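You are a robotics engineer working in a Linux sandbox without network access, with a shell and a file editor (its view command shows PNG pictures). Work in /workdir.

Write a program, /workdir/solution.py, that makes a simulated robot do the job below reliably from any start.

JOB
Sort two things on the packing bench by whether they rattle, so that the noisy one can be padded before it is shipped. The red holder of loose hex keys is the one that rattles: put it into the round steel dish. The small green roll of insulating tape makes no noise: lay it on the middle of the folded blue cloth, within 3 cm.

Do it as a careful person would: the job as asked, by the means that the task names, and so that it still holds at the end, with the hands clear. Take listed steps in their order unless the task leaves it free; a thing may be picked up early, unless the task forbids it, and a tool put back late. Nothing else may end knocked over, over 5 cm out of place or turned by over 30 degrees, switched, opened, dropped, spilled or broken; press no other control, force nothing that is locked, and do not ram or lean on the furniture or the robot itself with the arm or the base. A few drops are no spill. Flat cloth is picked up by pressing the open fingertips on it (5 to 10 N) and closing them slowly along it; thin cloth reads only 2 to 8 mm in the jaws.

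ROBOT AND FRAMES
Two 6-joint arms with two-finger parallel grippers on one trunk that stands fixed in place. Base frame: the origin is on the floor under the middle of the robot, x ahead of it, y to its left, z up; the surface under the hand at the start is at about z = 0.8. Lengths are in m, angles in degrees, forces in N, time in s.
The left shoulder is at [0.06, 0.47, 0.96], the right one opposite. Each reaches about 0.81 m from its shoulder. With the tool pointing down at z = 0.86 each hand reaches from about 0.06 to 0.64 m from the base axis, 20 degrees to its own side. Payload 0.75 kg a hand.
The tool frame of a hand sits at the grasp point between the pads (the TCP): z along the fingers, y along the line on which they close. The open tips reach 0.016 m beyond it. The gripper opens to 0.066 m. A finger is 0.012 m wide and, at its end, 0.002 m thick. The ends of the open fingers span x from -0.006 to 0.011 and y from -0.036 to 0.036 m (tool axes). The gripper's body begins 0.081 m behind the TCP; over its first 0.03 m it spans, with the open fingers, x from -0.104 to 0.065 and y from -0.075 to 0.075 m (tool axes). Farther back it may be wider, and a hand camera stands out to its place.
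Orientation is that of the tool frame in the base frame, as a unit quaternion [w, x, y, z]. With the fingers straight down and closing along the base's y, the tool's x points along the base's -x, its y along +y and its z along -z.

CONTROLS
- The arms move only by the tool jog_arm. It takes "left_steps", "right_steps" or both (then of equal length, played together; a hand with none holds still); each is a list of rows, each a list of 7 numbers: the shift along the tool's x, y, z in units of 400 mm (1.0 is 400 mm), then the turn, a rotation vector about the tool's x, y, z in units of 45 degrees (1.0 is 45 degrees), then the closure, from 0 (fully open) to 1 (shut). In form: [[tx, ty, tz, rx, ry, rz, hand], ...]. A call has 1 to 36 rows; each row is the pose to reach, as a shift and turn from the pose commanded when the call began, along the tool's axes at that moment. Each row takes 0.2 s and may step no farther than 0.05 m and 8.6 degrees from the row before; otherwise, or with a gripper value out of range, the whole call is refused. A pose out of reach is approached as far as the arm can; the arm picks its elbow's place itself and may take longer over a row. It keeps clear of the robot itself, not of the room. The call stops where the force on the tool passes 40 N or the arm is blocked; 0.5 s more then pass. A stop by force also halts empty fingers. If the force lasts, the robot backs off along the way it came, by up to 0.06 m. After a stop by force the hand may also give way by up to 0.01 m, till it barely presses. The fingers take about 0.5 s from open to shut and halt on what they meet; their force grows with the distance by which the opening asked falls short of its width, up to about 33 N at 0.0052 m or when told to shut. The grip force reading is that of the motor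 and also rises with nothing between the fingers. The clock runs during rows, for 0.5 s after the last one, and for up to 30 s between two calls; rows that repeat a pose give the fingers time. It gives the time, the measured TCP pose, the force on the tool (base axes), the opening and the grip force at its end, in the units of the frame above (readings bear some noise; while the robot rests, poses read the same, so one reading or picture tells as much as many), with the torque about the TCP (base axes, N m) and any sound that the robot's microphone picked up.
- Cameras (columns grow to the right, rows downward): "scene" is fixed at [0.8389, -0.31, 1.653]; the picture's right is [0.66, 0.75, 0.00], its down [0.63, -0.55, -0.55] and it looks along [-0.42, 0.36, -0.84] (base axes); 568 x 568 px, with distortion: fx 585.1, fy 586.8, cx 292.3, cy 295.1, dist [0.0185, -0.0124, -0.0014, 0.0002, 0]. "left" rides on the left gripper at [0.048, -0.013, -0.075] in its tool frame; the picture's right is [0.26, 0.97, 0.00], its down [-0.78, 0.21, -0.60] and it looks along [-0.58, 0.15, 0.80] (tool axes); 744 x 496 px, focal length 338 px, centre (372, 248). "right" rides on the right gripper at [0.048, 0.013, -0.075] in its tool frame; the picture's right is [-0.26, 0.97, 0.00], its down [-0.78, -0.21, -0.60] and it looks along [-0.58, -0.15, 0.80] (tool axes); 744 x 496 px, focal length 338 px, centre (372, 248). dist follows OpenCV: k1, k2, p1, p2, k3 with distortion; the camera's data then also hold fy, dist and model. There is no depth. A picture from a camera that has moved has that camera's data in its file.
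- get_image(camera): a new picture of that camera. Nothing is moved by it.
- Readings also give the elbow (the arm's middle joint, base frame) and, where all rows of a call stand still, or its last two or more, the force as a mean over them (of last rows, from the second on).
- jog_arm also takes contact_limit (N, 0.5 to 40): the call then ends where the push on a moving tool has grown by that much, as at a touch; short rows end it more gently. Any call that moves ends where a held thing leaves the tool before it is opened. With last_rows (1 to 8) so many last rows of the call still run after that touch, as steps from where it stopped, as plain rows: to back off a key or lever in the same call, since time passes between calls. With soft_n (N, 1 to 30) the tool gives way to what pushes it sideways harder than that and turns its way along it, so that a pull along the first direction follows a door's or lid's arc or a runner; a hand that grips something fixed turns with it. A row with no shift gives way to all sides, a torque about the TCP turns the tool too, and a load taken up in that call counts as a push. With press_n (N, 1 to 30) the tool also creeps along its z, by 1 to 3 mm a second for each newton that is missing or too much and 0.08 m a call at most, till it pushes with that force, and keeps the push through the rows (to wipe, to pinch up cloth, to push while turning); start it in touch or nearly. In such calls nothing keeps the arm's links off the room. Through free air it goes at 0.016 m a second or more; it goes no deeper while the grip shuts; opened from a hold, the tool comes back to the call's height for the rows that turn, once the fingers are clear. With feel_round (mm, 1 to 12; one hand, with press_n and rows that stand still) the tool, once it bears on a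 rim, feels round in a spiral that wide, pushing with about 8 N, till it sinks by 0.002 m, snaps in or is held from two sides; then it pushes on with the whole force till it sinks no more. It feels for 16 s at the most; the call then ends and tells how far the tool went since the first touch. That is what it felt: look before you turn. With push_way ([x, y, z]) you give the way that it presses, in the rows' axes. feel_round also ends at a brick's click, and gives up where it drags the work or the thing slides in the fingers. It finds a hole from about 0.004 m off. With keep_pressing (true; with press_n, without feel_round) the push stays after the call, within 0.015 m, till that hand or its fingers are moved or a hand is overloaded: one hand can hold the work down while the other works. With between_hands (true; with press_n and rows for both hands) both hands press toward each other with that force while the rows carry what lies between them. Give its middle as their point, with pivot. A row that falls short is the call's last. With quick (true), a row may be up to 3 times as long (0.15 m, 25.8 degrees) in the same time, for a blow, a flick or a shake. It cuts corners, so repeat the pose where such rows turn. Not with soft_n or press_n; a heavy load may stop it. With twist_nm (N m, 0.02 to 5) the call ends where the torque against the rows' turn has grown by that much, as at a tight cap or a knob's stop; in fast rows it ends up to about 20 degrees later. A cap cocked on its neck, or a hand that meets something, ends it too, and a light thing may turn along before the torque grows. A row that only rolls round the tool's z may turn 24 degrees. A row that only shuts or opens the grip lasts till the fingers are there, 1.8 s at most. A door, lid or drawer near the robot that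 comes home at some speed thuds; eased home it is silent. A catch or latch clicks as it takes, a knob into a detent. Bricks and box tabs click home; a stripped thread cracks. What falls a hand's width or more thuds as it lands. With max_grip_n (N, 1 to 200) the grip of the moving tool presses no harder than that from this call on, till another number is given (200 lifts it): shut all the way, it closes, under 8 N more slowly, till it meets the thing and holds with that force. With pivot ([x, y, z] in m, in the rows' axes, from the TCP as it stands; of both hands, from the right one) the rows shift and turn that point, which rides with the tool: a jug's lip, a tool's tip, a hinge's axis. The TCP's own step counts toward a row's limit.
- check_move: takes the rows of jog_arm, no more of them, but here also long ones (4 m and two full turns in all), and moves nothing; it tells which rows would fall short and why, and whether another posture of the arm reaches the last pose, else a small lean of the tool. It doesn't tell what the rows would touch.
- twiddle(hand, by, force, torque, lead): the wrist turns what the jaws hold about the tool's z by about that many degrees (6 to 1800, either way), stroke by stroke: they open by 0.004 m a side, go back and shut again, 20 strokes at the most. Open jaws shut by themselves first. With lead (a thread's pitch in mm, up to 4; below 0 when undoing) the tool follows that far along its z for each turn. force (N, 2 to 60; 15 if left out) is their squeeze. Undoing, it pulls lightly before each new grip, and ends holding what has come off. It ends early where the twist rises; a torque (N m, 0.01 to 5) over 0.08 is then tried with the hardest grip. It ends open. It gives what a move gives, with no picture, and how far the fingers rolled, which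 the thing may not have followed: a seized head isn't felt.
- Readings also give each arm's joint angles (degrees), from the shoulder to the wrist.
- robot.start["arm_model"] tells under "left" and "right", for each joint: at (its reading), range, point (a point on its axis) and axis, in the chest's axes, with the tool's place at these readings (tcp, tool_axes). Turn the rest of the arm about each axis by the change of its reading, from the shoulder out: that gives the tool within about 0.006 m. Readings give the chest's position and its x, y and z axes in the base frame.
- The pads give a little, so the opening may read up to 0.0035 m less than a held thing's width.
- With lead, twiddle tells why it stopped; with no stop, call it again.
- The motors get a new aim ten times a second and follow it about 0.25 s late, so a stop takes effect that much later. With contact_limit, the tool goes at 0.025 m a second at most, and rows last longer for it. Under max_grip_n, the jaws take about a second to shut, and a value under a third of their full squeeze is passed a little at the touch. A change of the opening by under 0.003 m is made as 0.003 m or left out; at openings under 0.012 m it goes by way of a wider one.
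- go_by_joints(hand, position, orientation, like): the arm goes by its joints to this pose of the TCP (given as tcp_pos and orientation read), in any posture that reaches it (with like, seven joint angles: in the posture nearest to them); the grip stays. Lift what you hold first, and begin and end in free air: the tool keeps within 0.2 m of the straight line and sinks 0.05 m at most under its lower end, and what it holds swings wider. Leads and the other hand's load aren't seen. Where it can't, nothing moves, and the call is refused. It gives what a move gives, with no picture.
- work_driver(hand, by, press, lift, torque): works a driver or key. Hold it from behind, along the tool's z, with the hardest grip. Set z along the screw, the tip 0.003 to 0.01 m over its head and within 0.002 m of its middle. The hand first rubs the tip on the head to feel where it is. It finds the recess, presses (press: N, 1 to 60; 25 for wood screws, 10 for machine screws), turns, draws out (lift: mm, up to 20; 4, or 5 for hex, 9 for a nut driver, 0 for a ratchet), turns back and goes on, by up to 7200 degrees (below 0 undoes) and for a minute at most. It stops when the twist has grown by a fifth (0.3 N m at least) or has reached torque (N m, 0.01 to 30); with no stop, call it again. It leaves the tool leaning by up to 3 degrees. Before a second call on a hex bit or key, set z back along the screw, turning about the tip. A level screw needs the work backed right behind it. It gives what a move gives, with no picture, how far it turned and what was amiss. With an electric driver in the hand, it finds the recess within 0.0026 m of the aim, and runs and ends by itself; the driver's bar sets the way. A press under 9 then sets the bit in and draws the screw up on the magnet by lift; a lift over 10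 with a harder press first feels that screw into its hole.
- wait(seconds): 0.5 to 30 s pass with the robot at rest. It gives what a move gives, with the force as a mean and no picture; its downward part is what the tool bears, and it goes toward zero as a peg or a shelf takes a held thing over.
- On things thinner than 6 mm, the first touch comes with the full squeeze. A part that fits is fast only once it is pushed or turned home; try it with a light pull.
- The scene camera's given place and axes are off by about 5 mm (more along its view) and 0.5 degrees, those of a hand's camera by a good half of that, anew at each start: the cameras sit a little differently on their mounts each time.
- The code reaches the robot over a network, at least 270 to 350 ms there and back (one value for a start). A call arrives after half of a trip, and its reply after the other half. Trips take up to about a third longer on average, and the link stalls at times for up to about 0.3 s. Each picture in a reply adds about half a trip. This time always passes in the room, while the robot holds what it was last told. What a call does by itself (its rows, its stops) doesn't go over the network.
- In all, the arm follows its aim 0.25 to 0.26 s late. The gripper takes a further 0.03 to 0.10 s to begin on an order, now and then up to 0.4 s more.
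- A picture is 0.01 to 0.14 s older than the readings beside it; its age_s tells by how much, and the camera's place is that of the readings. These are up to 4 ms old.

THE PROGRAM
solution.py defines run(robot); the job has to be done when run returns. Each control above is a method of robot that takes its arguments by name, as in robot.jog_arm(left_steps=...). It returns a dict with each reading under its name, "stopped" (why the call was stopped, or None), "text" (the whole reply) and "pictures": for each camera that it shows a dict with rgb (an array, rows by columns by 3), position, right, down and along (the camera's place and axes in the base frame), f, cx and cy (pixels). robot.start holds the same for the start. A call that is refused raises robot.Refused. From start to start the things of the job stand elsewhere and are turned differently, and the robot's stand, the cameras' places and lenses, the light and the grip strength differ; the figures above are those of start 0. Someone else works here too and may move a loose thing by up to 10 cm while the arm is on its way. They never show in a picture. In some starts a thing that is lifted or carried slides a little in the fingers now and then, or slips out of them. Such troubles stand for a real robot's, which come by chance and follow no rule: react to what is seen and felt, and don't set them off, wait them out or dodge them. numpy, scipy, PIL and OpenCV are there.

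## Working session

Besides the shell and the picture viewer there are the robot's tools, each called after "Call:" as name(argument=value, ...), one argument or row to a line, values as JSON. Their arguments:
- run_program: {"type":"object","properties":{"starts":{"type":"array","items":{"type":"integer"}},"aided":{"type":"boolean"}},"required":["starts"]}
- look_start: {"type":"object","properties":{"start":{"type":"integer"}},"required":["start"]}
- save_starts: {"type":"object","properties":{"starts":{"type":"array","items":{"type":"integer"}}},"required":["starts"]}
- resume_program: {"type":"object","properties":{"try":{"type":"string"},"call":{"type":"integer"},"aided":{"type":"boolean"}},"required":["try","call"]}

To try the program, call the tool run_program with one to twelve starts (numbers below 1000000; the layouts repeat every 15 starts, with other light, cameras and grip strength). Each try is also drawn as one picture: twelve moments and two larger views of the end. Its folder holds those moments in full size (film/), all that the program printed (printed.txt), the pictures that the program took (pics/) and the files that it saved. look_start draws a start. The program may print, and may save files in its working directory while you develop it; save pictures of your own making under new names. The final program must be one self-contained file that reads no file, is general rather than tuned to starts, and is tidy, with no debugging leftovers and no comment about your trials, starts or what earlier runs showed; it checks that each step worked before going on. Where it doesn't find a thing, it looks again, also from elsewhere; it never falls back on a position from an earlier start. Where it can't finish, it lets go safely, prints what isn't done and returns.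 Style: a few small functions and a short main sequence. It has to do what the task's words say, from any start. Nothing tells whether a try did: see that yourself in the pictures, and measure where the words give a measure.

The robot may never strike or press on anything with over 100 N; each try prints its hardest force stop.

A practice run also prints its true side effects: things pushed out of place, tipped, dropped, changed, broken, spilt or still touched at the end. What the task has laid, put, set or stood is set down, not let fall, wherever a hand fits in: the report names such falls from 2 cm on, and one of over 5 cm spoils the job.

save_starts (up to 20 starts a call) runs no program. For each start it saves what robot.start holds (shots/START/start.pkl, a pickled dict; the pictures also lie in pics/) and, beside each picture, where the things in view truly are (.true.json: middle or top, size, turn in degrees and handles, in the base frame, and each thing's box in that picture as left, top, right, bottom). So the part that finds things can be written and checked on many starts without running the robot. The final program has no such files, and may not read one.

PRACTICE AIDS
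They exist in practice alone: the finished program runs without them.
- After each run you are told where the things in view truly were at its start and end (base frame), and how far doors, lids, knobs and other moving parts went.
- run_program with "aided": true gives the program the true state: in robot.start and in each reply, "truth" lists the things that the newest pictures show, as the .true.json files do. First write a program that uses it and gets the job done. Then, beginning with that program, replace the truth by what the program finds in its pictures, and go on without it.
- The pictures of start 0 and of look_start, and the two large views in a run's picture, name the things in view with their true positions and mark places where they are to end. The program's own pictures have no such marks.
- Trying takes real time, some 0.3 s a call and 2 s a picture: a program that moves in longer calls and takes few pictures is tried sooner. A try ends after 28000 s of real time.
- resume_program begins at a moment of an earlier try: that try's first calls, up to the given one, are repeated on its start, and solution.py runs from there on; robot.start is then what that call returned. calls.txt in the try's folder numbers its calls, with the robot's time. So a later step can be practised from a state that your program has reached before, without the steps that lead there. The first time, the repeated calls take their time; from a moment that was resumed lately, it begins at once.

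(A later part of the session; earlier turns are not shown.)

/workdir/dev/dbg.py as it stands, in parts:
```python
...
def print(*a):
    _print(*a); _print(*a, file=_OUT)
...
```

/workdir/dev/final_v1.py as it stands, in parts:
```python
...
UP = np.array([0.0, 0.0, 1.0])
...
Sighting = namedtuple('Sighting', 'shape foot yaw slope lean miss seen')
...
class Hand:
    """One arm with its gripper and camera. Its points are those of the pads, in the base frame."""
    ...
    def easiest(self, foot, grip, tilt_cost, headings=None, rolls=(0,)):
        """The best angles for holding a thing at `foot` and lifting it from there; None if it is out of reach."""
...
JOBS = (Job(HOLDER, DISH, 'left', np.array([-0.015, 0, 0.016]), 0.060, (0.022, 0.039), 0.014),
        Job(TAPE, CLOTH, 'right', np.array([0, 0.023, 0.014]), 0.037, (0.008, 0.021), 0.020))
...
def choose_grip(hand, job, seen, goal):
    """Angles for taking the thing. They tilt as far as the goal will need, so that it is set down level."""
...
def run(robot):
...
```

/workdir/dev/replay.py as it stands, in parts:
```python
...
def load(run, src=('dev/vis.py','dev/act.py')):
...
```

Call:
run_program(
  starts=[1005,1006,1007,1008,1009,1010,1011,1012,1013,1014,1015,1016],
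)

```text
start 1005: the program ran to its end; ended at 173 s after 84 calls; force stops 0; side effects: none; picture: runs/026_start1005/film.png
truly, at the start (base frame, m): hex key set middle [0.375, 0.106, 0.814], turned -51.0 degrees; steel parts dish middle [0.565, 0.213, 0.821], turned -47.0 degrees; insulating tape middle [0.334, -0.113, 0.809], turned 151.0 degrees; folded cleaning cloth middle [0.564, -0.161, 0.81], turned 175.0 degrees
truly, at the end (base frame, m): hex key set middle [0.569, 0.212, 0.828], turned -26.0 degrees; steel parts dish middle [0.565, 0.213, 0.821], turned -47.0 degrees; insulating tape middle [0.559, -0.163, 0.83], turned 134.0 degrees; folded cleaning cloth middle [0.561, -0.163, 0.81], turned 175.0 degrees; shipping label middle [0.59, -0.59, 0.801], turned -85.0 degrees
truly, parts that move: tare key slides from 0 (shut) to 2 (open) mm: -0 at the start, -0 to -0 on the way, -0 at the end

start 1006: the program ran to its end; ended at 220 s after 101 calls; force stops 0; side effects: none; picture: runs/026_start1006/film.png
truly, at the start (base frame, m): hex key set middle [0.353, 0.154, 0.814], turned 135.0 degrees; steel parts dish middle [0.597, 0.078, 0.821], turned 138.0 degrees; insulating tape middle [0.257, -0.053, 0.809], turned 160.0 degrees; folded cleaning cloth middle [0.363, -0.236, 0.81], turned 180.0 degrees
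truly, at the end (base frame, m): hex key set middle [0.595, 0.08, 0.828], turned 146.0 degrees; steel parts dish middle [0.597, 0.078, 0.821], turned 138.0 degrees; insulating tape middle [0.363, -0.24, 0.83], turned 136.0 degrees; folded cleaning cloth middle [0.363, -0.236, 0.81], turned 179.0 degrees; tare key middle [0.645, -0.375, 0.85], slid to -0.0 (shut 0.0, open 0.002); shipping label middle [0.54, -0.64, 0.801], turned -85.0 degrees
truly, parts that move: tare key slides from 0 (shut) to 2 (open) mm: -0 at the start, -0 to -0 on the way, -0 at the end

start 1007: the program ran to its end; ended at 191 s after 95 calls; force stops 0; side effects: none; picture: runs/026_start1007/film.png
truly, at the start (base frame, m): hex key set middle [0.399, 0.179, 0.814], turned 131.0 degrees; steel parts dish middle [0.613, 0.207, 0.821], turned -151.0 degrees; insulating tape middle [0.271, -0.017, 0.809], turned 113.0 degrees; folded cleaning cloth middle [0.382, -0.21, 0.81], turned -171.0 degrees
truly, at the end (base frame, m): hex key set middle [0.615, 0.217, 0.828], turned 157.0 degrees; steel parts dish middle [0.613, 0.207, 0.821], turned -151.0 degrees; insulating tape middle [0.384, -0.212, 0.83], turned 86.0 degrees; folded cleaning cloth middle [0.382, -0.21, 0.81], turned -171.0 degrees; pen middle [0.53, 0.5, 0.805], turned -96.0 degrees; marker pen middle [0.6, 0.48, 0.809], turned -82.0 degrees; tare key middle [0.645, -0.375, 0.85], slid to -0.0 (shut 0.0, open 0.002); shipping label middle [0.54, -0.64, 0.801], turned -85.0 degrees
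truly, parts that move: tare key slides from 0 (shut) to 2 (open) mm: -0 at the start, -0 to -0 on the way, -0 at the end

start 1008: the program ran to its end; ended at 188 s after 90 calls; force stops 0; side effects: none; picture: runs/026_start1008/film.png
truly, at the start (base frame, m): hex key set middle [0.34, 0.128, 0.814], turned -151.0 degrees; steel parts dish middle [0.522, 0.142, 0.821], turned 62.0 degrees; insulating tape middle [0.472, -0.059, 0.809], turned 155.0 degrees; folded cleaning cloth middle [0.415, -0.219, 0.81], turned 170.0 degrees
truly, at the end (base frame, m): hex key set middle [0.522, 0.139, 0.828], turned 141.0 degrees; steel parts dish middle [0.522, 0.142, 0.821], turned 63.0 degrees; insulating tape middle [0.415, -0.222, 0.83], turned 143.0 degrees; folded cleaning cloth middle [0.415, -0.219, 0.81], turned 170.0 degrees
truly, parts that move: tare key slides from 0 (shut) to 2 (open) mm: -0 at the start, -0 to -0 on the way, -0 at the end

start 1009: the program ran to its end; ended at 171 s after 84 calls; force stops 0; side effects: none; picture: runs/026_start1009/film.png
truly, at the start (base frame, m): hex key set middle [0.442, 0.153, 0.814], turned 89.0 degrees; steel parts dish middle [0.688, 0.132, 0.821], turned -103.0 degrees; insulating tape middle [0.323, 0.055, 0.809], turned -111.0 degrees; folded cleaning cloth middle [0.544, -0.085, 0.81], turned -21.0 degrees
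truly, at the end (base frame, m): hex key set middle [0.694, 0.133, 0.828], turned 152.0 degrees; steel parts dish middle [0.689, 0.133, 0.821], turned -104.0 degrees; insulating tape middle [0.543, -0.083, 0.83], turned -131.0 degrees; folded cleaning cloth middle [0.544, -0.085, 0.81], turned -21.0 degrees; shipping label middle [0.59, -0.59, 0.801], turned -85.0 degrees
truly, parts that move: tare key slides from 0 (shut) to 2 (open) mm: -0 at the start, -0 to -0 on the way, -0 at the end

start 1010: the program ran to its end; ended at 186 s after 92 calls; force stops 0; side effects: none; picture: runs/026_start1010/film.png
truly, at the start (base frame, m): hex key set middle [0.261, 0.172, 0.814], turned -22.0 degrees; steel parts dish middle [0.617, 0.161, 0.821], turned 154.0 degrees; insulating tape middle [0.354, 0.063, 0.809], turned 160.0 degrees; folded cleaning cloth middle [0.361, -0.226, 0.81], turned 77.0 degrees
truly, at the end (base frame, m): hex key set middle [0.618, 0.161, 0.828], turned -32.0 degrees; steel parts dish middle [0.617, 0.161, 0.821], turned 154.0 degrees; insulating tape middle [0.357, -0.229, 0.83], turned 140.0 degrees; folded cleaning cloth middle [0.359, -0.228, 0.81], turned 77.0 degrees; shipping label middle [0.54, -0.54, 0.801], turned -85.0 degrees; tare key middle [0.645, -0.275, 0.85], slid to -0.0 (shut 0.0, open 0.002)
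truly, parts that move: tare key slides from 0 (shut) to 2 (open) mm: -0 at the start, -0 to -0 on the way, -0 at the end

start 1011: the program ran to its end; ended at 180 s after 85 calls; force stops 0; side effects: none; picture: runs/026_start1011/film.png
truly, at the start (base frame, m): hex key set middle [0.399, 0.158, 0.814], turned -147.0 degrees; steel parts dish middle [0.572, 0.123, 0.821], turned 22.0 degrees; insulating tape middle [0.532, -0.061, 0.809], turned 0.0 degrees; folded cleaning cloth middle [0.481, -0.335, 0.81], turned 110.0 degrees
truly, at the end (base frame, m): hex key set middle [0.577, 0.126, 0.828], turned 148.0 degrees; steel parts dish middle [0.572, 0.123, 0.821], turned 23.0 degrees; insulating tape middle [0.476, -0.338, 0.83], turned -23.0 degrees; folded cleaning cloth middle [0.481, -0.335, 0.81], turned 110.0 degrees; pen middle [0.58, 0.55, 0.805], turned -96.0 degrees; shipping label middle [0.59, -0.59, 0.801], turned -85.0 degrees
truly, parts that move: tare key slides from 0 (shut) to 2 (open) mm: -0 at the start, -0 to -0 on the way, -0 at the end

start 1012: the program ran to its end; ended at 190 s after 93 calls; force stops 0; side effects: none; picture: runs/026_start1012/film.png
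truly, at the start (base frame, m): hex key set middle [0.278, 0.157, 0.814], turned -57.0 degrees; steel parts dish middle [0.607, 0.11, 0.821], turned 33.0 degrees; insulating tape middle [0.297, -0.021, 0.809], turned 90.0 degrees; folded cleaning cloth middle [0.467, -0.335, 0.81], turned -140.0 degrees; tare key middle [0.645, -0.325, 0.85], slid to -0.0 (shut 0.0, open 0.002)
truly, at the end (base frame, m): hex key set middle [0.61, 0.107, 0.828], turned -35.0 degrees; steel parts dish middle [0.607, 0.11, 0.821], turned 33.0 degrees; insulating tape middle [0.469, -0.339, 0.83], turned 34.0 degrees; folded cleaning cloth middle [0.467, -0.335, 0.81], turned -140.0 degrees; shipping label middle [0.54, -0.59, 0.801], turned -85.0 degrees; tare key middle [0.645, -0.325, 0.85], slid to -0.0 (shut 0.0, open 0.002)
truly, parts that move: tare key slides from 0 (shut) to 2 (open) mm: -0 at the start, -0 to -0 on the way, -0 at the end

start 1013: the program ran to its end; ended at 200 s after 99 calls; force stops 0; side effects: none; picture: runs/026_start1013/film.png
truly, at the start (base frame, m): hex key set middle [0.326, 0.253, 0.814], turned 159.0 degrees; steel parts dish middle [0.512, 0.21, 0.821], turned -161.0 degrees; insulating tape middle [0.348, -0.015, 0.809], turned -109.0 degrees; folded cleaning cloth middle [0.51, -0.118, 0.81], turned -18.0 degrees
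truly, at the end (base frame, m): hex key set middle [0.516, 0.209, 0.828], turned 146.0 degrees; steel parts dish middle [0.512, 0.21, 0.821], turned -161.0 degrees; insulating tape middle [0.506, -0.123, 0.83], turned -122.0 degrees; folded cleaning cloth middle [0.507, -0.121, 0.81], turned -18.0 degrees
truly, parts that move: tare key slides from 0 (shut) to 2 (open) mm: -0 at the start, -0 to -0 on the way, -0 at the end

start 1014: the program ran to its end; ended at 204 s after 102 calls; force stops 0; side effects: none; picture: runs/026_start1014/film.png
truly, at the start (base frame, m): hex key set middle [0.315, 0.213, 0.814], turned -57.0 degrees; steel parts dish middle [0.557, 0.274, 0.821], turned 24.0 degrees; insulating tape middle [0.325, -0.01, 0.809], turned 5.0 degrees; folded cleaning cloth middle [0.38, -0.222, 0.81], turned 104.0 degrees
truly, at the end (base frame, m): hex key set middle [0.566, 0.272, 0.828], turned -18.0 degrees; steel parts dish middle [0.56, 0.271, 0.821], turned 26.0 degrees; insulating tape middle [0.381, -0.225, 0.83], turned -22.0 degrees; folded cleaning cloth middle [0.38, -0.222, 0.81], turned 104.0 degrees; pen middle [0.58, 0.55, 0.805], turned -96.0 degrees

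start 1015: the program ran to its end; ended at 218 s after 106 calls; force stops 0; side effects: none; picture: runs/026_start1015/film.png
truly, at the start (base frame, m): hex key set middle [0.312, 0.187, 0.814], turned 120.0 degrees; steel parts dish middle [0.737, 0.216, 0.821], turned -174.0 degrees; insulating tape middle [0.529, 0.013, 0.809], turned -169.0 degrees; folded cleaning cloth middle [0.485, -0.174, 0.81], turned 76.0 degrees; tare key middle [0.695, -0.275, 0.85], slid to -0.0 (shut 0.0, open 0.002)
truly, at the end (base frame, m): hex key set middle [0.742, 0.221, 0.828], turned 160.0 degrees; steel parts dish middle [0.738, 0.217, 0.821], turned -172.0 degrees; insulating tape middle [0.479, -0.174, 0.83], turned 179.0 degrees; folded cleaning cloth middle [0.485, -0.174, 0.81], turned 76.0 degrees; shipping label middle [0.59, -0.54, 0.801], turned -85.0 degrees
truly, parts that move: tare key slides from 0 (shut) to 2 (open) mm: -0 at the start, -0 to -0 on the way, -0 at the end

start 1016: the program ran to its end; ended at 198 s after 93 calls; force stops 0; side effects: none; picture: runs/026_start1016/film.png
truly, at the start (base frame, m): hex key set middle [0.443, 0.222, 0.814], turned -61.0 degrees; steel parts dish middle [0.679, 0.201, 0.821], turned -2.0 degrees; insulating tape middle [0.504, 0.006, 0.809], turned 147.0 degrees; folded cleaning cloth middle [0.34, -0.12, 0.81], turned -7.0 degrees; tare key middle [0.645, -0.275, 0.85], slid to -0.0 (shut 0.0, open 0.002)
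truly, at the end (base frame, m): hex key set middle [0.682, 0.207, 0.828], turned -21.0 degrees; steel parts dish middle [0.679, 0.201, 0.821], turned -2.0 degrees; insulating tape middle [0.338, -0.121, 0.83], turned 143.0 degrees; folded cleaning cloth middle [0.34, -0.12, 0.81], turned -7.0 degrees; shipping label middle [0.54, -0.54, 0.801], turned -85.0 degrees; pen middle [0.53, 0.6, 0.805], turned -96.0 degrees; tare key middle [0.645, -0.275, 0.85], slid to -0.0 (shut 0.0, open 0.002)
truly, parts that move: tare key slides from 0 (shut) to 2 (open) mm: -0 at the start, -0 to -0 on the way, -0 at the end
```

```bash
cd /workdir && ls runs/026_start1006; cat runs/026_start*/printed.txt; head -12 runs/026_start1006/calls.txt | cut -c1-200; grep -il "left the tool\|thud\|stopped" runs/026_start*/calls.txt
```

```text
calls.txt
film
film.png
pics
printed.txt
solution.py
1 4.7 s jog_arm
2 9.2 s jog_arm
3 9.7 s get_image
4 13.9 s jog_arm
5 18.2 s jog_arm
6 18.6 s get_image
7 21.9 s jog_arm
8 23.8 s jog_arm
9 25.5 s jog_arm
10 27.2 s jog_arm
11 28.9 s jog_arm
12 29.4 s get_image
```

View /workdir/runs/026_start1006/film.png

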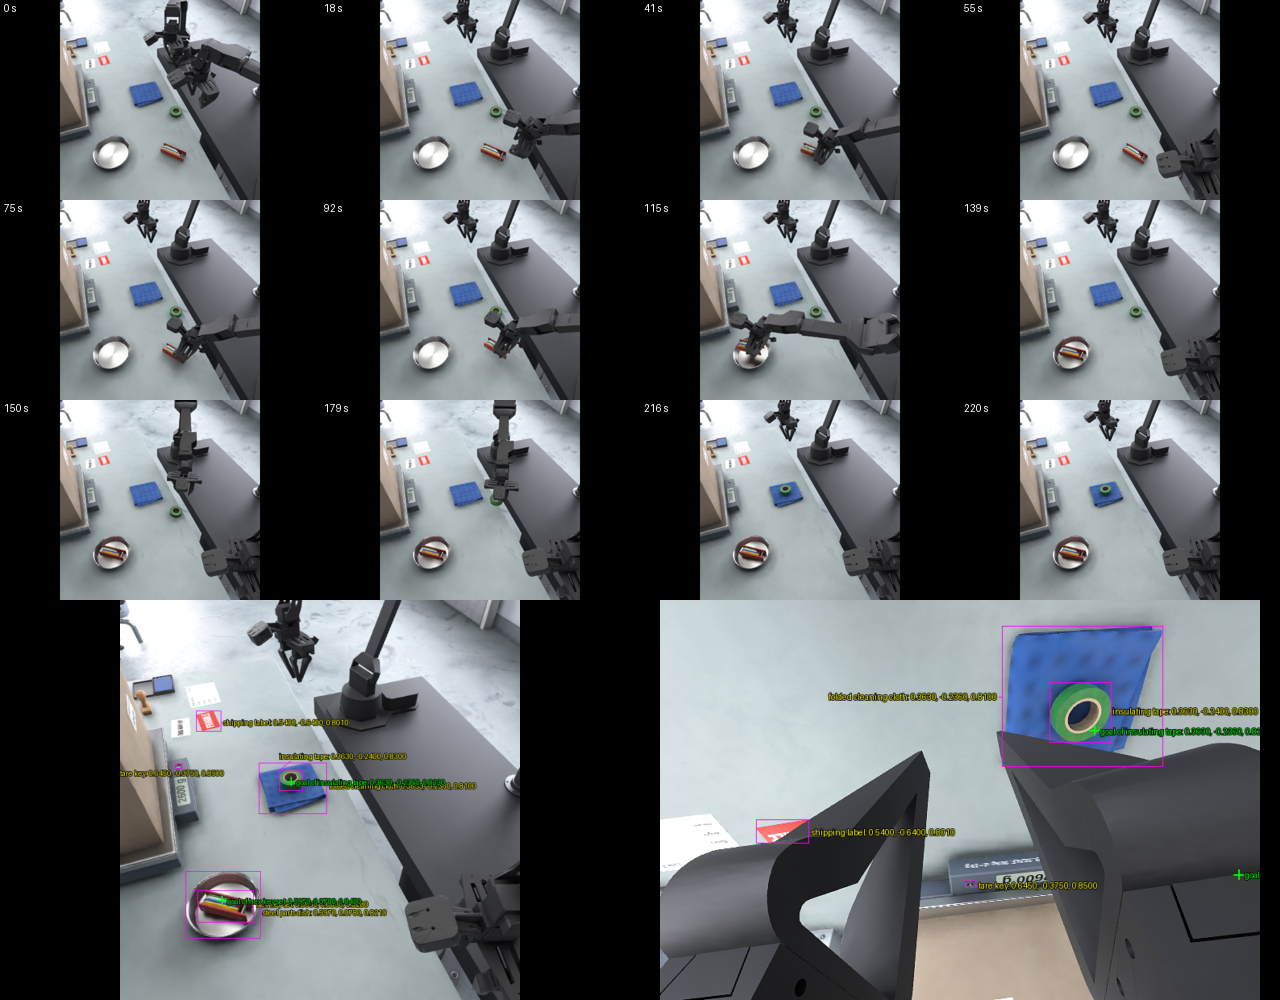

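Call:
run_program(
  starts=[1017,1018,1019,2021,2022,2023,2024,2025,2026,2027,2028,2029],
)

```text
start 1017: the program ran to its end; ended at 176 s after 85 calls; force stops 0; side effects: none; picture: runs/027_start1017/film.png
truly, at the start (base frame, m): hex key set middle [0.371, 0.115, 0.814], turned -61.0 degrees; steel parts dish middle [0.685, 0.298, 0.821], turned 41.0 degrees; insulating tape middle [0.403, -0.026, 0.809], turned 159.0 degrees; folded cleaning cloth middle [0.575, -0.1, 0.81], turned -14.0 degrees
truly, at the end (base frame, m): hex key set middle [0.69, 0.303, 0.828], turned -14.0 degrees; steel parts dish middle [0.685, 0.298, 0.821], turned 41.0 degrees; insulating tape middle [0.572, -0.101, 0.83], turned 143.0 degrees; folded cleaning cloth middle [0.575, -0.1, 0.81], turned -14.0 degrees
truly, parts that move: tare key slides from 0 (shut) to 2 (open) mm: -0 at the start, -0 to -0 on the way, -0 at the end

start 1018: the program ran to its end; ended at 187 s after 89 calls; force stops 0; side effects: none; picture: runs/027_start1018/film.png
truly, at the start (base frame, m): hex key set middle [0.498, 0.189, 0.814], turned -46.0 degrees; steel parts dish middle [0.715, 0.172, 0.821], turned 143.0 degrees; insulating tape middle [0.41, 0.084, 0.809], turned -156.0 degrees; folded cleaning cloth middle [0.449, -0.159, 0.81], turned 107.0 degrees
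truly, at the end (base frame, m): hex key set middle [0.711, 0.167, 0.828], turned -29.0 degrees; steel parts dish middle [0.715, 0.171, 0.821], turned 142.0 degrees; insulating tape middle [0.444, -0.159, 0.83], turned 179.0 degrees; folded cleaning cloth middle [0.444, -0.16, 0.81], turned 107.0 degrees
truly, parts that move: tare key slides from 0 (shut) to 2 (open) mm: -0 at the start, -0 to -0 on the way, -0 at the end

start 1019: the program ran to its end; ended at 187 s after 93 calls; force stops 0; side effects: none; picture: runs/027_start1019/film.png
truly, at the start (base frame, m): hex key set middle [0.328, 0.055, 0.814], turned 178.0 degrees; steel parts dish middle [0.563, 0.272, 0.821], turned 173.0 degrees; insulating tape middle [0.465, 0.075, 0.809], turned -35.0 degrees; folded cleaning cloth middle [0.458, -0.127, 0.81], turned -94.0 degrees; tare key middle [0.645, -0.275, 0.85], slid to -0.0 (shut 0.0, open 0.002)
truly, at the end (base frame, m): hex key set middle [0.564, 0.267, 0.828], turned 158.0 degrees; steel parts dish middle [0.563, 0.272, 0.821], turned 173.0 degrees; insulating tape middle [0.455, -0.132, 0.83], turned -64.0 degrees; folded cleaning cloth middle [0.456, -0.129, 0.81], turned -93.0 degrees; pen middle [0.53, 0.6, 0.805], turned -96.0 degrees; tare key middle [0.645, -0.275, 0.85], slid to -0.0 (shut 0.0, open 0.002); marker pen middle [0.6, 0.58, 0.809], turned -82.0 degrees; shipping label middle [0.63, -0.53, 0.801], turned -94.0 degrees
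truly, parts that move: tare key slides from 0 (shut) to 2 (open) mm: -0 at the start, -0 to -0 on the way, -0 at the end

start 2021: the program ran to its end; ended at 216 s after 98 calls; force stops 0; side effects: none; picture: runs/027_start2021/film.png
truly, at the start (base frame, m): hex key set middle [0.443, 0.222, 0.814], turned -61.0 degrees; steel parts dish middle [0.679, 0.201, 0.821], turned -2.0 degrees; insulating tape middle [0.504, 0.006, 0.809], turned 147.0 degrees; folded cleaning cloth middle [0.34, -0.12, 0.81], turned -7.0 degrees; tare key middle [0.645, -0.275, 0.85], slid to -0.0 (shut 0.0, open 0.002)
truly, at the end (base frame, m): hex key set middle [0.679, 0.201, 0.828], turned -21.0 degrees; steel parts dish middle [0.679, 0.201, 0.821], turned -2.0 degrees; insulating tape middle [0.335, -0.121, 0.83], turned 150.0 degrees; folded cleaning cloth middle [0.337, -0.121, 0.81], turned -6.0 degrees; shipping label middle [0.54, -0.54, 0.801], turned -85.0 degrees; pen middle [0.53, 0.6, 0.805], turned -96.0 degrees; tare key middle [0.645, -0.275, 0.85], slid to -0.0 (shut 0.0, open 0.002); marker pen middle [0.6, 0.58, 0.809], turned -82.0 degrees
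truly, parts that move: tare key slides from 0 (shut) to 2 (open) mm: -0 at the start, -0 to -0 on the way, -0 at the end

start 2022: the program ran to its end; ended at 181 s after 90 calls; force stops 0; side effects: none; picture: runs/027_start2022/film.png
truly, at the start (base frame, m): hex key set middle [0.371, 0.115, 0.814], turned -61.0 degrees; steel parts dish middle [0.685, 0.298, 0.821], turned 41.0 degrees; insulating tape middle [0.403, -0.026, 0.809], turned 159.0 degrees; folded cleaning cloth middle [0.575, -0.1, 0.81], turned -14.0 degrees
truly, at the end (base frame, m): hex key set middle [0.685, 0.303, 0.828], turned -14.0 degrees; steel parts dish middle [0.685, 0.298, 0.821], turned 41.0 degrees; insulating tape middle [0.569, -0.101, 0.83], turned 145.0 degrees; folded cleaning cloth middle [0.57, -0.102, 0.81], turned -14.0 degrees; shipping label middle [0.64, -0.54, 0.801], turned -85.0 degrees
truly, parts that move: tare key slides from 0 (shut) to 2 (open) mm: -0 at the start, -0 to -0 on the way, -0 at the end

start 2023: the program ran to its end; ended at 193 s after 95 calls; force stops 0; side effects: none; picture: runs/027_start2023/film.png
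truly, at the start (base frame, m): hex key set middle [0.498, 0.189, 0.814], turned -46.0 degrees; steel parts dish middle [0.715, 0.172, 0.821], turned 143.0 degrees; insulating tape middle [0.41, 0.084, 0.809], turned -156.0 degrees; folded cleaning cloth middle [0.449, -0.159, 0.81], turned 107.0 degrees
truly, at the end (base frame, m): hex key set middle [0.714, 0.173, 0.828], turned -26.0 degrees; steel parts dish middle [0.715, 0.172, 0.821], turned 143.0 degrees; insulating tape middle [0.446, -0.159, 0.83], turned 148.0 degrees; folded cleaning cloth middle [0.449, -0.159, 0.81], turned 107.0 degrees
truly, parts that move: tare key slides from 0 (shut) to 2 (open) mm: -0 at the start, -0 to -0 on the way, -0 at the end

start 2024: the program ran to its end; ended at 176 s after 84 calls; force stops 0; side effects: none; picture: runs/027_start2024/film.png
truly, at the start (base frame, m): hex key set middle [0.328, 0.055, 0.814], turned 178.0 degrees; steel parts dish middle [0.563, 0.272, 0.821], turned 173.0 degrees; insulating tape middle [0.465, 0.075, 0.809], turned -35.0 degrees; folded cleaning cloth middle [0.458, -0.127, 0.81], turned -94.0 degrees; tare key middle [0.645, -0.275, 0.85], slid to -0.0 (shut 0.0, open 0.002)
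truly, at the end (base frame, m): hex key set middle [0.567, 0.268, 0.828], turned 157.0 degrees; steel parts dish middle [0.563, 0.272, 0.821], turned 173.0 degrees; insulating tape middle [0.459, -0.127, 0.83], turned -79.0 degrees; folded cleaning cloth middle [0.458, -0.127, 0.81], turned -94.0 degrees; shipping label middle [0.54, -0.54, 0.801], turned -85.0 degrees; tare key middle [0.645, -0.275, 0.85], slid to -0.0 (shut 0.0, open 0.002)
truly, parts that move: tare key slides from 0 (shut) to 2 (open) mm: -0 at the start, -0 to -0 on the way, -0 at the end

start 2025: the program ran to its end; ended at 215 s after 107 calls; force stops 0; side effects: none; picture: runs/027_start2025/film.png
truly, at the start (base frame, m): hex key set middle [0.375, 0.106, 0.814], turned -51.0 degrees; steel parts dish middle [0.565, 0.213, 0.821], turned -47.0 degrees; insulating tape middle [0.334, -0.113, 0.809], turned 151.0 degrees; folded cleaning cloth middle [0.564, -0.161, 0.81], turned 175.0 degrees
truly, at the end (base frame, m): hex key set middle [0.567, 0.207, 0.828], turned -28.0 degrees; steel parts dish middle [0.565, 0.213, 0.821], turned -47.0 degrees; insulating tape middle [0.558, -0.166, 0.83], turned 142.0 degrees; folded cleaning cloth middle [0.565, -0.163, 0.81], turned 176.0 degrees; pen middle [0.58, 0.55, 0.805], turned -96.0 degrees
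truly, parts that move: tare key slides from 0 (shut) to 2 (open) mm: -0 at the start, -0 to -0 on the way, -0 at the end

start 2026: the program ran to its end; ended at 166 s after 80 calls; force stops 0; side effects: none; picture: runs/027_start2026/film.png
truly, at the start (base frame, m): hex key set middle [0.353, 0.154, 0.814], turned 135.0 degrees; steel parts dish middle [0.597, 0.078, 0.821], turned 138.0 degrees; insulating tape middle [0.257, -0.053, 0.809], turned 160.0 degrees; folded cleaning cloth middle [0.363, -0.236, 0.81], turned 180.0 degrees; tare key middle [0.645, -0.375, 0.85], slid to -0.0 (shut 0.0, open 0.002)
truly, at the end (base frame, m): hex key set middle [0.592, 0.08, 0.828], turned 148.0 degrees; steel parts dish middle [0.597, 0.078, 0.821], turned 138.0 degrees; insulating tape middle [0.362, -0.241, 0.83], turned 134.0 degrees; folded cleaning cloth middle [0.363, -0.236, 0.81], turned 179.0 degrees; tare key middle [0.645, -0.375, 0.85], slid to -0.0 (shut 0.0, open 0.002); shipping label middle [0.54, -0.64, 0.801], turned -85.0 degrees
truly, parts that move: tare key slides from 0 (shut) to 2 (open) mm: -0 at the start, -0 to -0 on the way, -0 at the end

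start 2027: the program ran to its end; ended at 218 s after 102 calls; force stops 0; side effects: none; picture: runs/027_start2027/film.png
truly, at the start (base frame, m): hex key set middle [0.399, 0.179, 0.814], turned 130.0 degrees; steel parts dish middle [0.613, 0.207, 0.821], turned -151.0 degrees; insulating tape middle [0.271, -0.017, 0.809], turned 113.0 degrees; folded cleaning cloth middle [0.382, -0.21, 0.81], turned -171.0 degrees
truly, at the end (base frame, m): hex key set middle [0.616, 0.209, 0.828], turned 155.0 degrees; steel parts dish middle [0.613, 0.207, 0.821], turned -151.0 degrees; insulating tape middle [0.381, -0.21, 0.83], turned 87.0 degrees; folded cleaning cloth middle [0.382, -0.21, 0.81], turned -171.0 degrees; pen middle [0.53, 0.5, 0.805], turned -96.0 degrees; tare key middle [0.645, -0.375, 0.85], slid to -0.0 (shut 0.0, open 0.002); marker pen middle [0.6, 0.48, 0.809], turned -82.0 degrees; shipping label middle [0.54, -0.64, 0.801], turned -85.0 degrees
truly, parts that move: tare key slides from 0 (shut) to 2 (open) mm: -0 at the start, -0 to -0 on the way, -0 at the end

start 2028: the program ran to its end; ended at 190 s after 94 calls; force stops 0; side effects: none; picture: runs/027_start2028/film.png
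truly, at the start (base frame, m): hex key set middle [0.34, 0.128, 0.814], turned -151.0 degrees; steel parts dish middle [0.522, 0.142, 0.821], turned 62.0 degrees; insulating tape middle [0.472, -0.059, 0.809], turned 155.0 degrees; folded cleaning cloth middle [0.415, -0.219, 0.81], turned 170.0 degrees
truly, at the end (base frame, m): hex key set middle [0.522, 0.138, 0.828], turned 141.0 degrees; steel parts dish middle [0.522, 0.142, 0.821], turned 63.0 degrees; insulating tape middle [0.412, -0.221, 0.83], turned 143.0 degrees; folded cleaning cloth middle [0.415, -0.219, 0.81], turned 170.0 degrees; pen middle [0.58, 0.55, 0.805], turned -96.0 degrees; shipping label middle [0.59, -0.59, 0.801], turned -85.0 degrees
truly, parts that move: tare key slides from 0 (shut) to 2 (open) mm: -0 at the start, -0 to -0 on the way, -0 at the end

start 2029: the program ran to its end; ended at 206 s after 98 calls; force stops 0; side effects: none; picture: runs/027_start2029/film.png
truly, at the start (base frame, m): hex key set middle [0.442, 0.153, 0.814], turned 89.0 degrees; steel parts dish middle [0.688, 0.132, 0.821], turned -103.0 degrees; insulating tape middle [0.323, 0.055, 0.809], turned -111.0 degrees; folded cleaning cloth middle [0.544, -0.085, 0.81], turned -21.0 degrees
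truly, at the end (base frame, m): hex key set middle [0.694, 0.13, 0.828], turned 153.0 degrees; steel parts dish middle [0.69, 0.131, 0.821], turned -103.0 degrees; insulating tape middle [0.538, -0.086, 0.83], turned -130.0 degrees; folded cleaning cloth middle [0.542, -0.087, 0.81], turned -21.0 degrees; shipping label middle [0.59, -0.59, 0.801], turned -85.0 degrees
truly, parts that move: tare key slides from 0 (shut) to 2 (open) mm: -0 at the start, -0 to -0 on the way, -0 at the end
```

```bash
cd /workdir && cat runs/026_start1006/pics/003_scene.json runs/026_start1006/pics/*left.json 2>/dev/null | head -30; ls runs/026_start1006/pics | grep png | tr '\n' ' '; cat > dev/after.py <<'E'
import sys,glob,json,re,numpy as np
from PIL import Image
from multiprocessing import Pool
ns={}; exec(open('dev/final_v1.py').read(),ns)
def one(run):
    out=[]
    for f in sorted(glob.glob(run+'/pics/*.png')):
        n,cam=f.split('/')[-1][:-4].split('_')
        if n=='000' and cam!='scene': continue
        if cam!='scene': out.append(cam[0]); continue
        d=json.load(open(f[:-4]+'.json')); d=d.get('camera',d)
        d['rgb']=np.array(Image.open(f).convert('RGB'))
        p=ns['Picture'](d); r=[]
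        for th in ('HOLDER','TAPE'):
            s=ns['find_loose'](p,ns[th]); r.append('-' if s is None else '%d,%d'%tuple(s.foot[:2]*1000)+(',%d'%(s.yaw%180) if th=='HOLDER' else ''))
        out.append(f'[{int(n)}:{" ".join(r)}]')
    return run[5:]+' '+''.join(out)
if __name__=='__main__':
    for l in Pool(2).map(one,[r for a in sys.argv[1:] for r in sorted(glob.glob(a))]): print(l)
E
```

```text
{"position": [0.2144, 0.1115, 1.1466], "right": [-0.2544, 0.967, 0.0126], "down": [0.7789, 0.1971, 0.5955], "along": [0.5733, 0.1613, -0.8032], "f": 337.6, "cx": 372.0, "cy": 248.0, "age_s": 0.052}{"position": [0.2377, 0.2559, 0.9705], "right": [0.5185, 0.849, -0.1015], "down": [0.4552, -0.1736, 0.8733], "along": [0.7239, -0.499, -0.4764], "f": 337.6, "cx": 372.0, "cy": 248.0, "age_s": 0.042}{"position": [0.2805, 0.2258, 0.905], "right": [0.5526, 0.8281, -0.094], "down": [0.4692, -0.2159, 0.8563], "along": [0.6888, -0.5173, -0.5079], "f": 337.6, "cx": 372.0, "cy": 248.0, "age_s": 0.026}{"position": [0.2497, 0.2701, 0.9693], "right": [0.6304, 0.7703, -0.0958], "down": [0.4712, -0.2816, 0.8359], "along": [0.617, -0.5721, -0.5405], "f": 337.6, "cx": 372.0, "cy": 248.0, "age_s": 0.029}{"position": [0.2852, 0.236, 0.9117], "right": [0.6616, 0.7445, -0.0897], "down": [0.4672, -0.3157, 0.8259], "along": [0.5865, -0.5883, -0.5566], "f": 337.6, "cx": 372.0, "cy": 248.0, "age_s": 0.054}{"position": [0.4414, 0.181, 0.9684], "right": [0.3816, 0.9152, -0.1297], "down": [0.4491, -0.0609, 0.8914], "along": [0.808, -0.3984, -0.4342], "f": 337.6, "cx": 372.0, "cy": 248.0, "age_s": 0.03}{"position": [0.5159, 0.1294, 0.9709], "right": [0.3742, 0.9197, -0.1186], "down": [0.463, -0.0745, 0.8832], "along": [0.8035, -0.3854, -0.4537], "f": 337.6, "cx": 372.0, "cy": 248.0, "age_s": 0.044}000_left.png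 000_right.png 000_scene.png 004_scene.png 008_left.png 016_left.png 032_scene.png 037_left.png 045_left.png 059_left.png 060_scene.png 063_left.png 081_scene.png 082_scene.png 086_right.png 094_right.png 106_right.png 107_scene.png 109_right.png 125_scene.png 126_scene.png 127_scene.png 
```

```bash
cd /workdir && python dev/after.py 'runs/026_*' 'runs/027_*'
```

```text
026_start1005 [0:385,102,128 346,-116][4:385,102,129 346,-116]lll[31:437,182,147 346,-116]l[55:- 346,-116][56:- 346,-116]rrrr[84:- 436,-325]r[103:- 558,-190][104:- 558,-190][105:- 558,-190]
026_start1006 [0:352,156,134 255,-51][4:352,156,134 255,-51]ll[32:347,163,127 255,-51]lll[60:529,74,142 -]l[81:- 255,-51][82:- 255,-51]rrr[107:- 270,-375]r[125:- 356,-258][126:- 356,-258][127:- 356,-258]
026_start1007 [0:397,192,130 268,-5][4:397,191,130 268,-5]llllll[49:536,353,162 268,-5]l[72:617,241,157 268,-5][73:617,241,157 268,-5]rrr[99:616,241,157 283,-235]r[118:617,241,157 378,-195][119:617,241,157 378,-195][120:616,241,157 378,-195]
026_start1008 [0:344,125,29 475,-60][4:343,126,28 475,-60]lll[31:393,305,144 475,-60]l[54:509,148,163 475,-60][55:509,149,163 475,-60]rrrrr[94:509,148,164 -]r[113:509,149,163 401,-214][114:509,149,163 401,-214][115:509,149,163 401,-214]
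026_start1009 [0:441,149,89 322,50][4:441,149,89 322,50]lll[31:584,105,162 -]l[56:695,123,156 322,50][57:695,123,156 322,50]rrr[82:695,123,156 -]r[104:695,123,157 535,-107][105:695,123,157 535,-107][106:695,123,156 535,-107]
026_start1010 [0:254,175,158 346,65][4:253,175,157 346,65]llll[43:501,179,151 346,65]l[68:606,158,147 346,65][69:606,158,147 346,65]rrr[95:606,158,147 -]r[114:605,158,147 334,-240][115:605,158,147 334,-240][116:605,158,147 334,-240]
026_start1011 [0:391,154,34 525,-63][4:391,154,34 525,-63]llll[34:461,326,163 525,-63]l[60:561,142,157 525,-63][61:560,142,159 525,-63]rrr[86:560,142,159 -]r[106:560,143,162 464,-329][107:561,144,161 464,-329][108:560,142,159 464,-329]
026_start1012 [0:273,151,124 292,-31][4:273,151,124 292,-31]lllll[46:500,78,137 -]l[70:591,66,145 292,-31][71:591,67,146 292,-31]rrr[97:592,67,146 -]r[116:592,67,145 458,-381][117:592,67,145 458,-382][118:592,67,145 458,-382]
026_start1013 [0:317,256,159 339,-15][4:316,256,159 339,-15]llll[34:366,226,138 339,-14]l[58:499,205,143 339,-15][59:500,206,144 339,-14]rrrrr[101:499,206,144 364,-261]r[122:500,206,144 486,-141][123:499,205,144 486,-141][124:500,206,144 485,-141]
026_start1014 [0:327,199,123 338,-21][4:327,199,123 338,-20]lllllll[59:430,367,164 338,-20]l[80:559,272,169 338,-20][81:559,272,169 338,-20]rrr[106:559,272,169 -]r[125:559,272,169 378,-228][126:559,272,169 378,-228][127:559,272,169 378,-228]
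026_start1015 [0:304,181,120 522,5][4:304,181,120 522,5]ll[33:300,184,117 522,4]lll[61:642,197,162 522,4]l[84:737,207,160 522,4][85:738,207,160 522,4]rrr[110:737,207,160 360,-330]r[131:738,207,160 463,-203][132:738,207,160 463,-203][133:737,207,160 463,-202]
026_start1016 [0:444,220,118 503,1][4:444,220,119 503,1]lllll[46:570,209,164 504,1]l[72:679,200,159 503,1][73:679,200,159 504,1]rrr[97:679,200,159 -]r[116:679,200,159 321,-141][117:679,200,159 321,-141][118:679,200,159 321,-141]
027_start1017 [0:386,109,105 413,-30][4:387,108,104 413,-30]llll[34:591,225,162 413,-30]l[60:693,285,165 413,-30][61:693,286,165 413,-30]rrr[86:693,285,165 481,-260]r[106:693,285,165 574,-132][107:693,286,165 574,-132][108:693,286,165 574,-132]
027_start1018 [0:489,179,136 401,73][4:489,179,136 402,72]lllll[39:- 401,73]l[64:713,187,154 401,73][65:713,187,154 401,73]rrr[90:713,187,154 -]r[110:713,186,154 438,-151][111:713,187,154 438,-151][112:713,187,154 438,-151]
027_start1019 [0:328,51,177 465,69][4:328,51,177 465,69]llll[45:459,348,150 465,69]l[69:562,270,158 466,69][70:562,270,158 465,69]rrr[96:561,270,158 -]r[116:561,270,159 445,-135][117:562,270,158 445,-135][118:560,269,160 445,-135]
027_start2021 [0:442,204,119 503,-9][4:441,204,119 503,-9]llllll[41:581,322,169 503,-9]l[65:642,192,171 503,-9]l[72:648,204,146 503,-9]rrr[98:642,193,171 -]r[118:641,191,173 325,-126][119:646,202,153 325,-127]l[124:641,191,173 325,-127]
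027_start2022 [0:382,115,120 417,-25][4:382,115,120 417,-24]llll[34:568,276,169 417,-24]l[62:690,296,166 417,-24][63:690,296,167 417,-24]rrr[90:690,295,167 467,-236]r[112:690,295,167 572,-118][113:690,295,167 572,-118][114:690,295,167 572,-118]
027_start2023 [0:493,191,134 402,82][4:493,191,134 402,82]lll[30:620,143,159 402,81]l[54:711,164,154 402,82][55:711,165,154 402,82]rrrrr[97:711,165,154 296,-279]r[117:711,165,154 430,-182][118:711,165,154 430,-182][119:711,165,154 430,-183]
027_start2024 [0:342,63,178 476,81][4:342,63,178 477,81]llll[33:439,242,160 477,81]l[55:570,261,156 477,81][56:570,261,156 477,81]rrr[83:570,261,156 324,-276]r[103:570,261,156 459,-141][104:570,261,156 460,-141][105:570,261,156 459,-141]
027_start2025 [0:371,107,129 330,-111][4:371,107,128 330,-111]llll[44:440,398,164 330,-111]l[71:556,227,155 330,-111][72:556,227,155 330,-111]rrrrr[113:557,227,155 -]r[132:556,228,155 547,-151][133:556,227,155 547,-151][134:556,228,156 547,-151]
027_start2026 [0:351,151,133 255,-54][4:353,151,133 255,-54]lll[30:490,100,152 255,-54]l[52:584,73,148 255,-54][53:584,73,148 255,-54]rrr[81:584,73,148 246,-342]r[100:584,73,148 350,-254][101:584,73,148 350,-254][102:584,73,148 350,-255]
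027_start2027 [0:393,184,130 263,-9][4:393,184,130 263,-9]ll[32:365,252,85 263,-9]lll[60:491,270,154 263,-9]l[80:- 263,-9][81:601,219,154 263,-9]rrr[107:- 234,-290]r[126:- 358,-210][127:- 358,-210][128:- 358,-210]
027_start2028 [0:337,119,29 469,-65][4:337,119,28 469,-65]lllll[47:418,292,139 469,-65]l[69:510,147,148 469,-65][70:510,147,147 469,-65]rrr[96:510,147,147 293,-251]r[116:510,147,148 400,-220][117:510,147,147 399,-220][118:510,147,148 400,-220]
027_start2029 [0:445,156,88 330,61][4:445,156,88 330,61]ll[22:524,193,84 330,61]lll[49:572,86,159 329,60]l[74:- 330,61][75:- 329,61]rrr[99:- 419,-241]r[120:- 530,-103][121:- 530,-102][122:- 530,-103]
```

```bash
cd /workdir && cat > dev/moves.py <<'E'
import glob,re,numpy as np
seen=set(); n=set()
for f in sorted(glob.glob('runs/0*_start*/trace.txt')):
    run=f.split('/')[1]; st=int(run.split('start')[1]); last={}; grip=False; n.add(st)
    for l in open(f):
        if l.startswith('   jaws [0]') or 'draw_clear' in l or 'INJECT' in l.upper(): last={}; grip=l.startswith('   jaws [0]'); continue
        if l.startswith('   jaws'): grip=False; last={}
        if l.startswith('  pic') and not grip:
            for nm,c,y in re.findall(r'(hex |insu|stee|fold)\[(.*?)\](-?[\d.]+)',l):
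                c=np.array(eval(c))
                if nm in last and np.hypot(*(c-last[nm])[:2])>0.02 and c[2]<0.82 and last[nm][2]<0.82 and (st,nm) not in seen:
                    seen.add((st,nm)); d=c-last[nm]; sh=np.array([0.06,0.47 if nm in('hex ','stee') else -0.47])
                    print(run,'L%d'%(st%15),nm,last[nm][:2],'->',c[:2],'d %.0f dir %.0f'%(np.hypot(*d[:2])*1000,np.degrees(np.arctan2(d[1],d[0]))),'reach %.3f -> %.3f'%(np.hypot(*(last[nm][:2]-sh)),np.hypot(*(c[:2]-sh))))
                last[nm]=c
print(len(n))
E
python dev/moves.py
```

```text
007_start0 L0 hex  [0.375 0.106] -> [0.378 0.014] d 92 dir -88 reach 0.481 -> 0.556
009_start19 L4 hex  [0.442 0.153] -> [0.515 0.137] d 75 dir -12 reach 0.496 -> 0.564
009_start25 L10 hex  [0.312 0.187] -> [0.346 0.105] d 89 dir -67 reach 0.379 -> 0.464
009_start8 L8 hex  [0.326 0.253] -> [0.385 0.312] d 83 dir 45 reach 0.343 -> 0.361
009_start9 L9 hex  [0.315 0.213] -> [0.334 0.303] d 92 dir 78 reach 0.362 -> 0.321
010_start15 L0 hex  [0.375 0.106] -> [0.447 0.039] d 98 dir -43 reach 0.481 -> 0.579
010_start18 L3 hex  [0.34  0.128] -> [0.337 0.182] d 54 dir 93 reach 0.442 -> 0.400
010_start23 L8 hex  [0.326 0.253] -> [0.356 0.199] d 62 dir -61 reach 0.343 -> 0.401
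010_start24 L9 hex  [0.315 0.213] -> [0.388 0.168] d 86 dir -32 reach 0.362 -> 0.446
011_start16 L1 hex  [0.57  0.226] -> [0.656 0.263] d 94 dir 23 reach 0.565 -> 0.631
012_start17 L2 insu [ 0.271 -0.017] -> [ 0.277 -0.076] d 59 dir -84 reach 0.500 -> 0.450
013_start17 L2 hex  [0.399 0.179] -> [0.367 0.235] d 64 dir 120 reach 0.447 -> 0.387
014_start20 L5 hex  [0.261 0.172] -> [0.314 0.173] d 53 dir 1 reach 0.359 -> 0.391
015_start30 L0 hex  [0.375 0.106] -> [0.352 0.011] d 98 dir -104 reach 0.481 -> 0.544
015_start34 L4 hex  [0.442 0.153] -> [0.496 0.153] d 54 dir 0 reach 0.496 -> 0.539
015_start40 L10 hex  [0.312 0.187] -> [0.364 0.12 ] d 85 dir -52 reach 0.379 -> 0.464
016_start33 L3 hex  [0.34  0.128] -> [0.385 0.104] d 51 dir -28 reach 0.442 -> 0.489
016_start43 L13 hex  [0.498 0.189] -> [0.567 0.119] d 98 dir -45 reach 0.520 -> 0.617
017_start64 L4 hex  [0.442 0.153] -> [0.5   0.177] d 63 dir 22 reach 0.496 -> 0.529
017_start67 L7 insu [ 0.297 -0.021] -> [ 0.392 -0.02 ] d 95 dir 1 reach 0.508 -> 0.559
017_start72 L12 hex  [0.371 0.115] -> [0.467 0.101] d 97 dir -8 reach 0.472 -> 0.549
017_start74 L14 hex  [0.328 0.055] -> [0.362 0.111] d 66 dir 59 reach 0.494 -> 0.469
024_start107 L2 hex  [0.399 0.179] -> [0.376 0.227] d 53 dir 116 reach 0.447 -> 0.399
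024_start110 L5 hex  [0.261 0.172] -> [0.344 0.129] d 93 dir -27 reach 0.359 -> 0.444
024_start122 L2 hex  [0.399 0.179] -> [0.365 0.267] d 94 dir 111 reach 0.447 -> 0.366
024_start172 L7 insu [ 0.297 -0.021] -> [ 0.347 -0.009] d 51 dir 13 reach 0.508 -> 0.543
024_start61 L1 hex  [0.353 0.154] -> [0.365 0.214] d 61 dir 79 reach 0.431 -> 0.398
024_start70 L10 insu [0.529 0.013] -> [ 0.592 -0.058] d 95 dir -48 reach 0.673 -> 0.673
024_start80 L5 hex  [0.261 0.172] -> [0.345 0.151] d 87 dir -14 reach 0.359 -> 0.428
024_start81 L6 hex  [0.399 0.158] -> [0.453 0.152] d 54 dir -6 reach 0.461 -> 0.506
025_start117 L12 hex  [0.371 0.115] -> [0.424 0.173] d 79 dir 48 reach 0.472 -> 0.470
025_start202 L7 hex  [0.278 0.157] -> [0.338 0.13 ] d 66 dir -24 reach 0.381 -> 0.439
025_start204 L9 hex  [0.315 0.213] -> [0.339 0.264] d 56 dir 65 reach 0.362 -> 0.347
025_start205 L10 hex  [0.449 0.213] -> [0.506 0.142] d 91 dir -51 reach 0.466 -> 0.554
025_start77 L2 hex  [0.399 0.179] -> [0.39  0.116] d 64 dir -98 reach 0.447 -> 0.484
65
```

```bash
cd /workdir && cat > dev/t_reach.py <<'E'
import sys,pickle,json,numpy as np
ns={}; exec(open(sys.argv[1]).read(),ns); globals().update({k:v for k,v in ns.items() if not k.startswith('__')})
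start=pickle.load(open('shots/0/start.pkl','rb'))
class R: pass
R.start=start
H={s:Hand(R,dict(start),s) for s in('left','right')}
rng=np.random.default_rng(0)
for i in range(15):
    T={t['name'][:4]:t for t in json.load(open(f'shots/{i}/pics/000_scene.true.json'))['things']}
    out=[]
    for job,a,b in zip(JOBS,('hex ','insu'),('stee','fold')):
        if a not in T or b not in T: continue
        g=Sighting(None,np.r_[T[b]['centre'][:2],.8],0,0,0,0,0); other='left' if job.side=='right' else 'right'; bad=0; resc=0;N=0
        for d in (0.06,0.08,0.1):
            for an in np.arange(0,360,30):
                p=np.r_[T[a]['centre'][:2]+d*np.array([np.cos(np.radians(an)),np.sin(np.radians(an))]),.8]
                s=Sighting(None,p,T[a]['yaw'],0,0,0,0); N+=1
                if choose_grip(H[job.side],job,s,g) is None:
                    bad+=1; resc+=choose_grip(H[other],job,s,g) is not None
        out.append(f"{a} out {bad}/{N} other hand {resc} goal by other {H[other].easiest(g.foot+job.floor*UP,job.grip,lambda t:t)}")
    print(i,' | '.join(out),flush=True)
E
python dev/t_reach.py dev/final_v1.py
```

```text
0 hex  out 0/36 other hand 0 goal by other None | insu out 0/36 other hand 0 goal by other None
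1 hex  out 0/36 other hand 0 goal by other None | insu out 0/36 other hand 0 goal by other None
2 hex  out 0/36 other hand 0 goal by other None | insu out 0/36 other hand 0 goal by other None
3 hex  out 0/36 other hand 0 goal by other None | insu out 0/36 other hand 0 goal by other None
4 hex  out 0/36 other hand 0 goal by other None | insu out 0/36 other hand 0 goal by other None
5 hex  out 0/36 other hand 0 goal by other None | insu out 0/36 other hand 0 goal by other None
6 hex  out 0/36 other hand 0 goal by other None | insu out 0/36 other hand 0 goal by other None
7 hex  out 0/36 other hand 0 goal by other None | insu out 0/36 other hand 0 goal by other None
8 hex  out 0/36 other hand 0 goal by other None | insu out 0/36 other hand 0 goal by other None
9 hex  out 0/36 other hand 0 goal by other None | insu out 0/36 other hand 0 goal by other None
10 hex  out 0/36 other hand 0 goal by other None | insu out 6/36 other hand 6 goal by other None
11 hex  out 0/36 other hand 0 goal by other None | insu out 2/36 other hand 2 goal by other [-49.61209371  27.           0.        ]
12 hex  out 0/36 other hand 0 goal by other None | insu out 0/36 other hand 0 goal by other None
13 hex  out 0/36 other hand 0 goal by other None | insu out 3/36 other hand 3 goal by other None
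14 hex  out 0/36 other hand 0 goal by other None | insu out 8/36 other hand 8 goal by other [-41.30993247  45.           0.        ]
```

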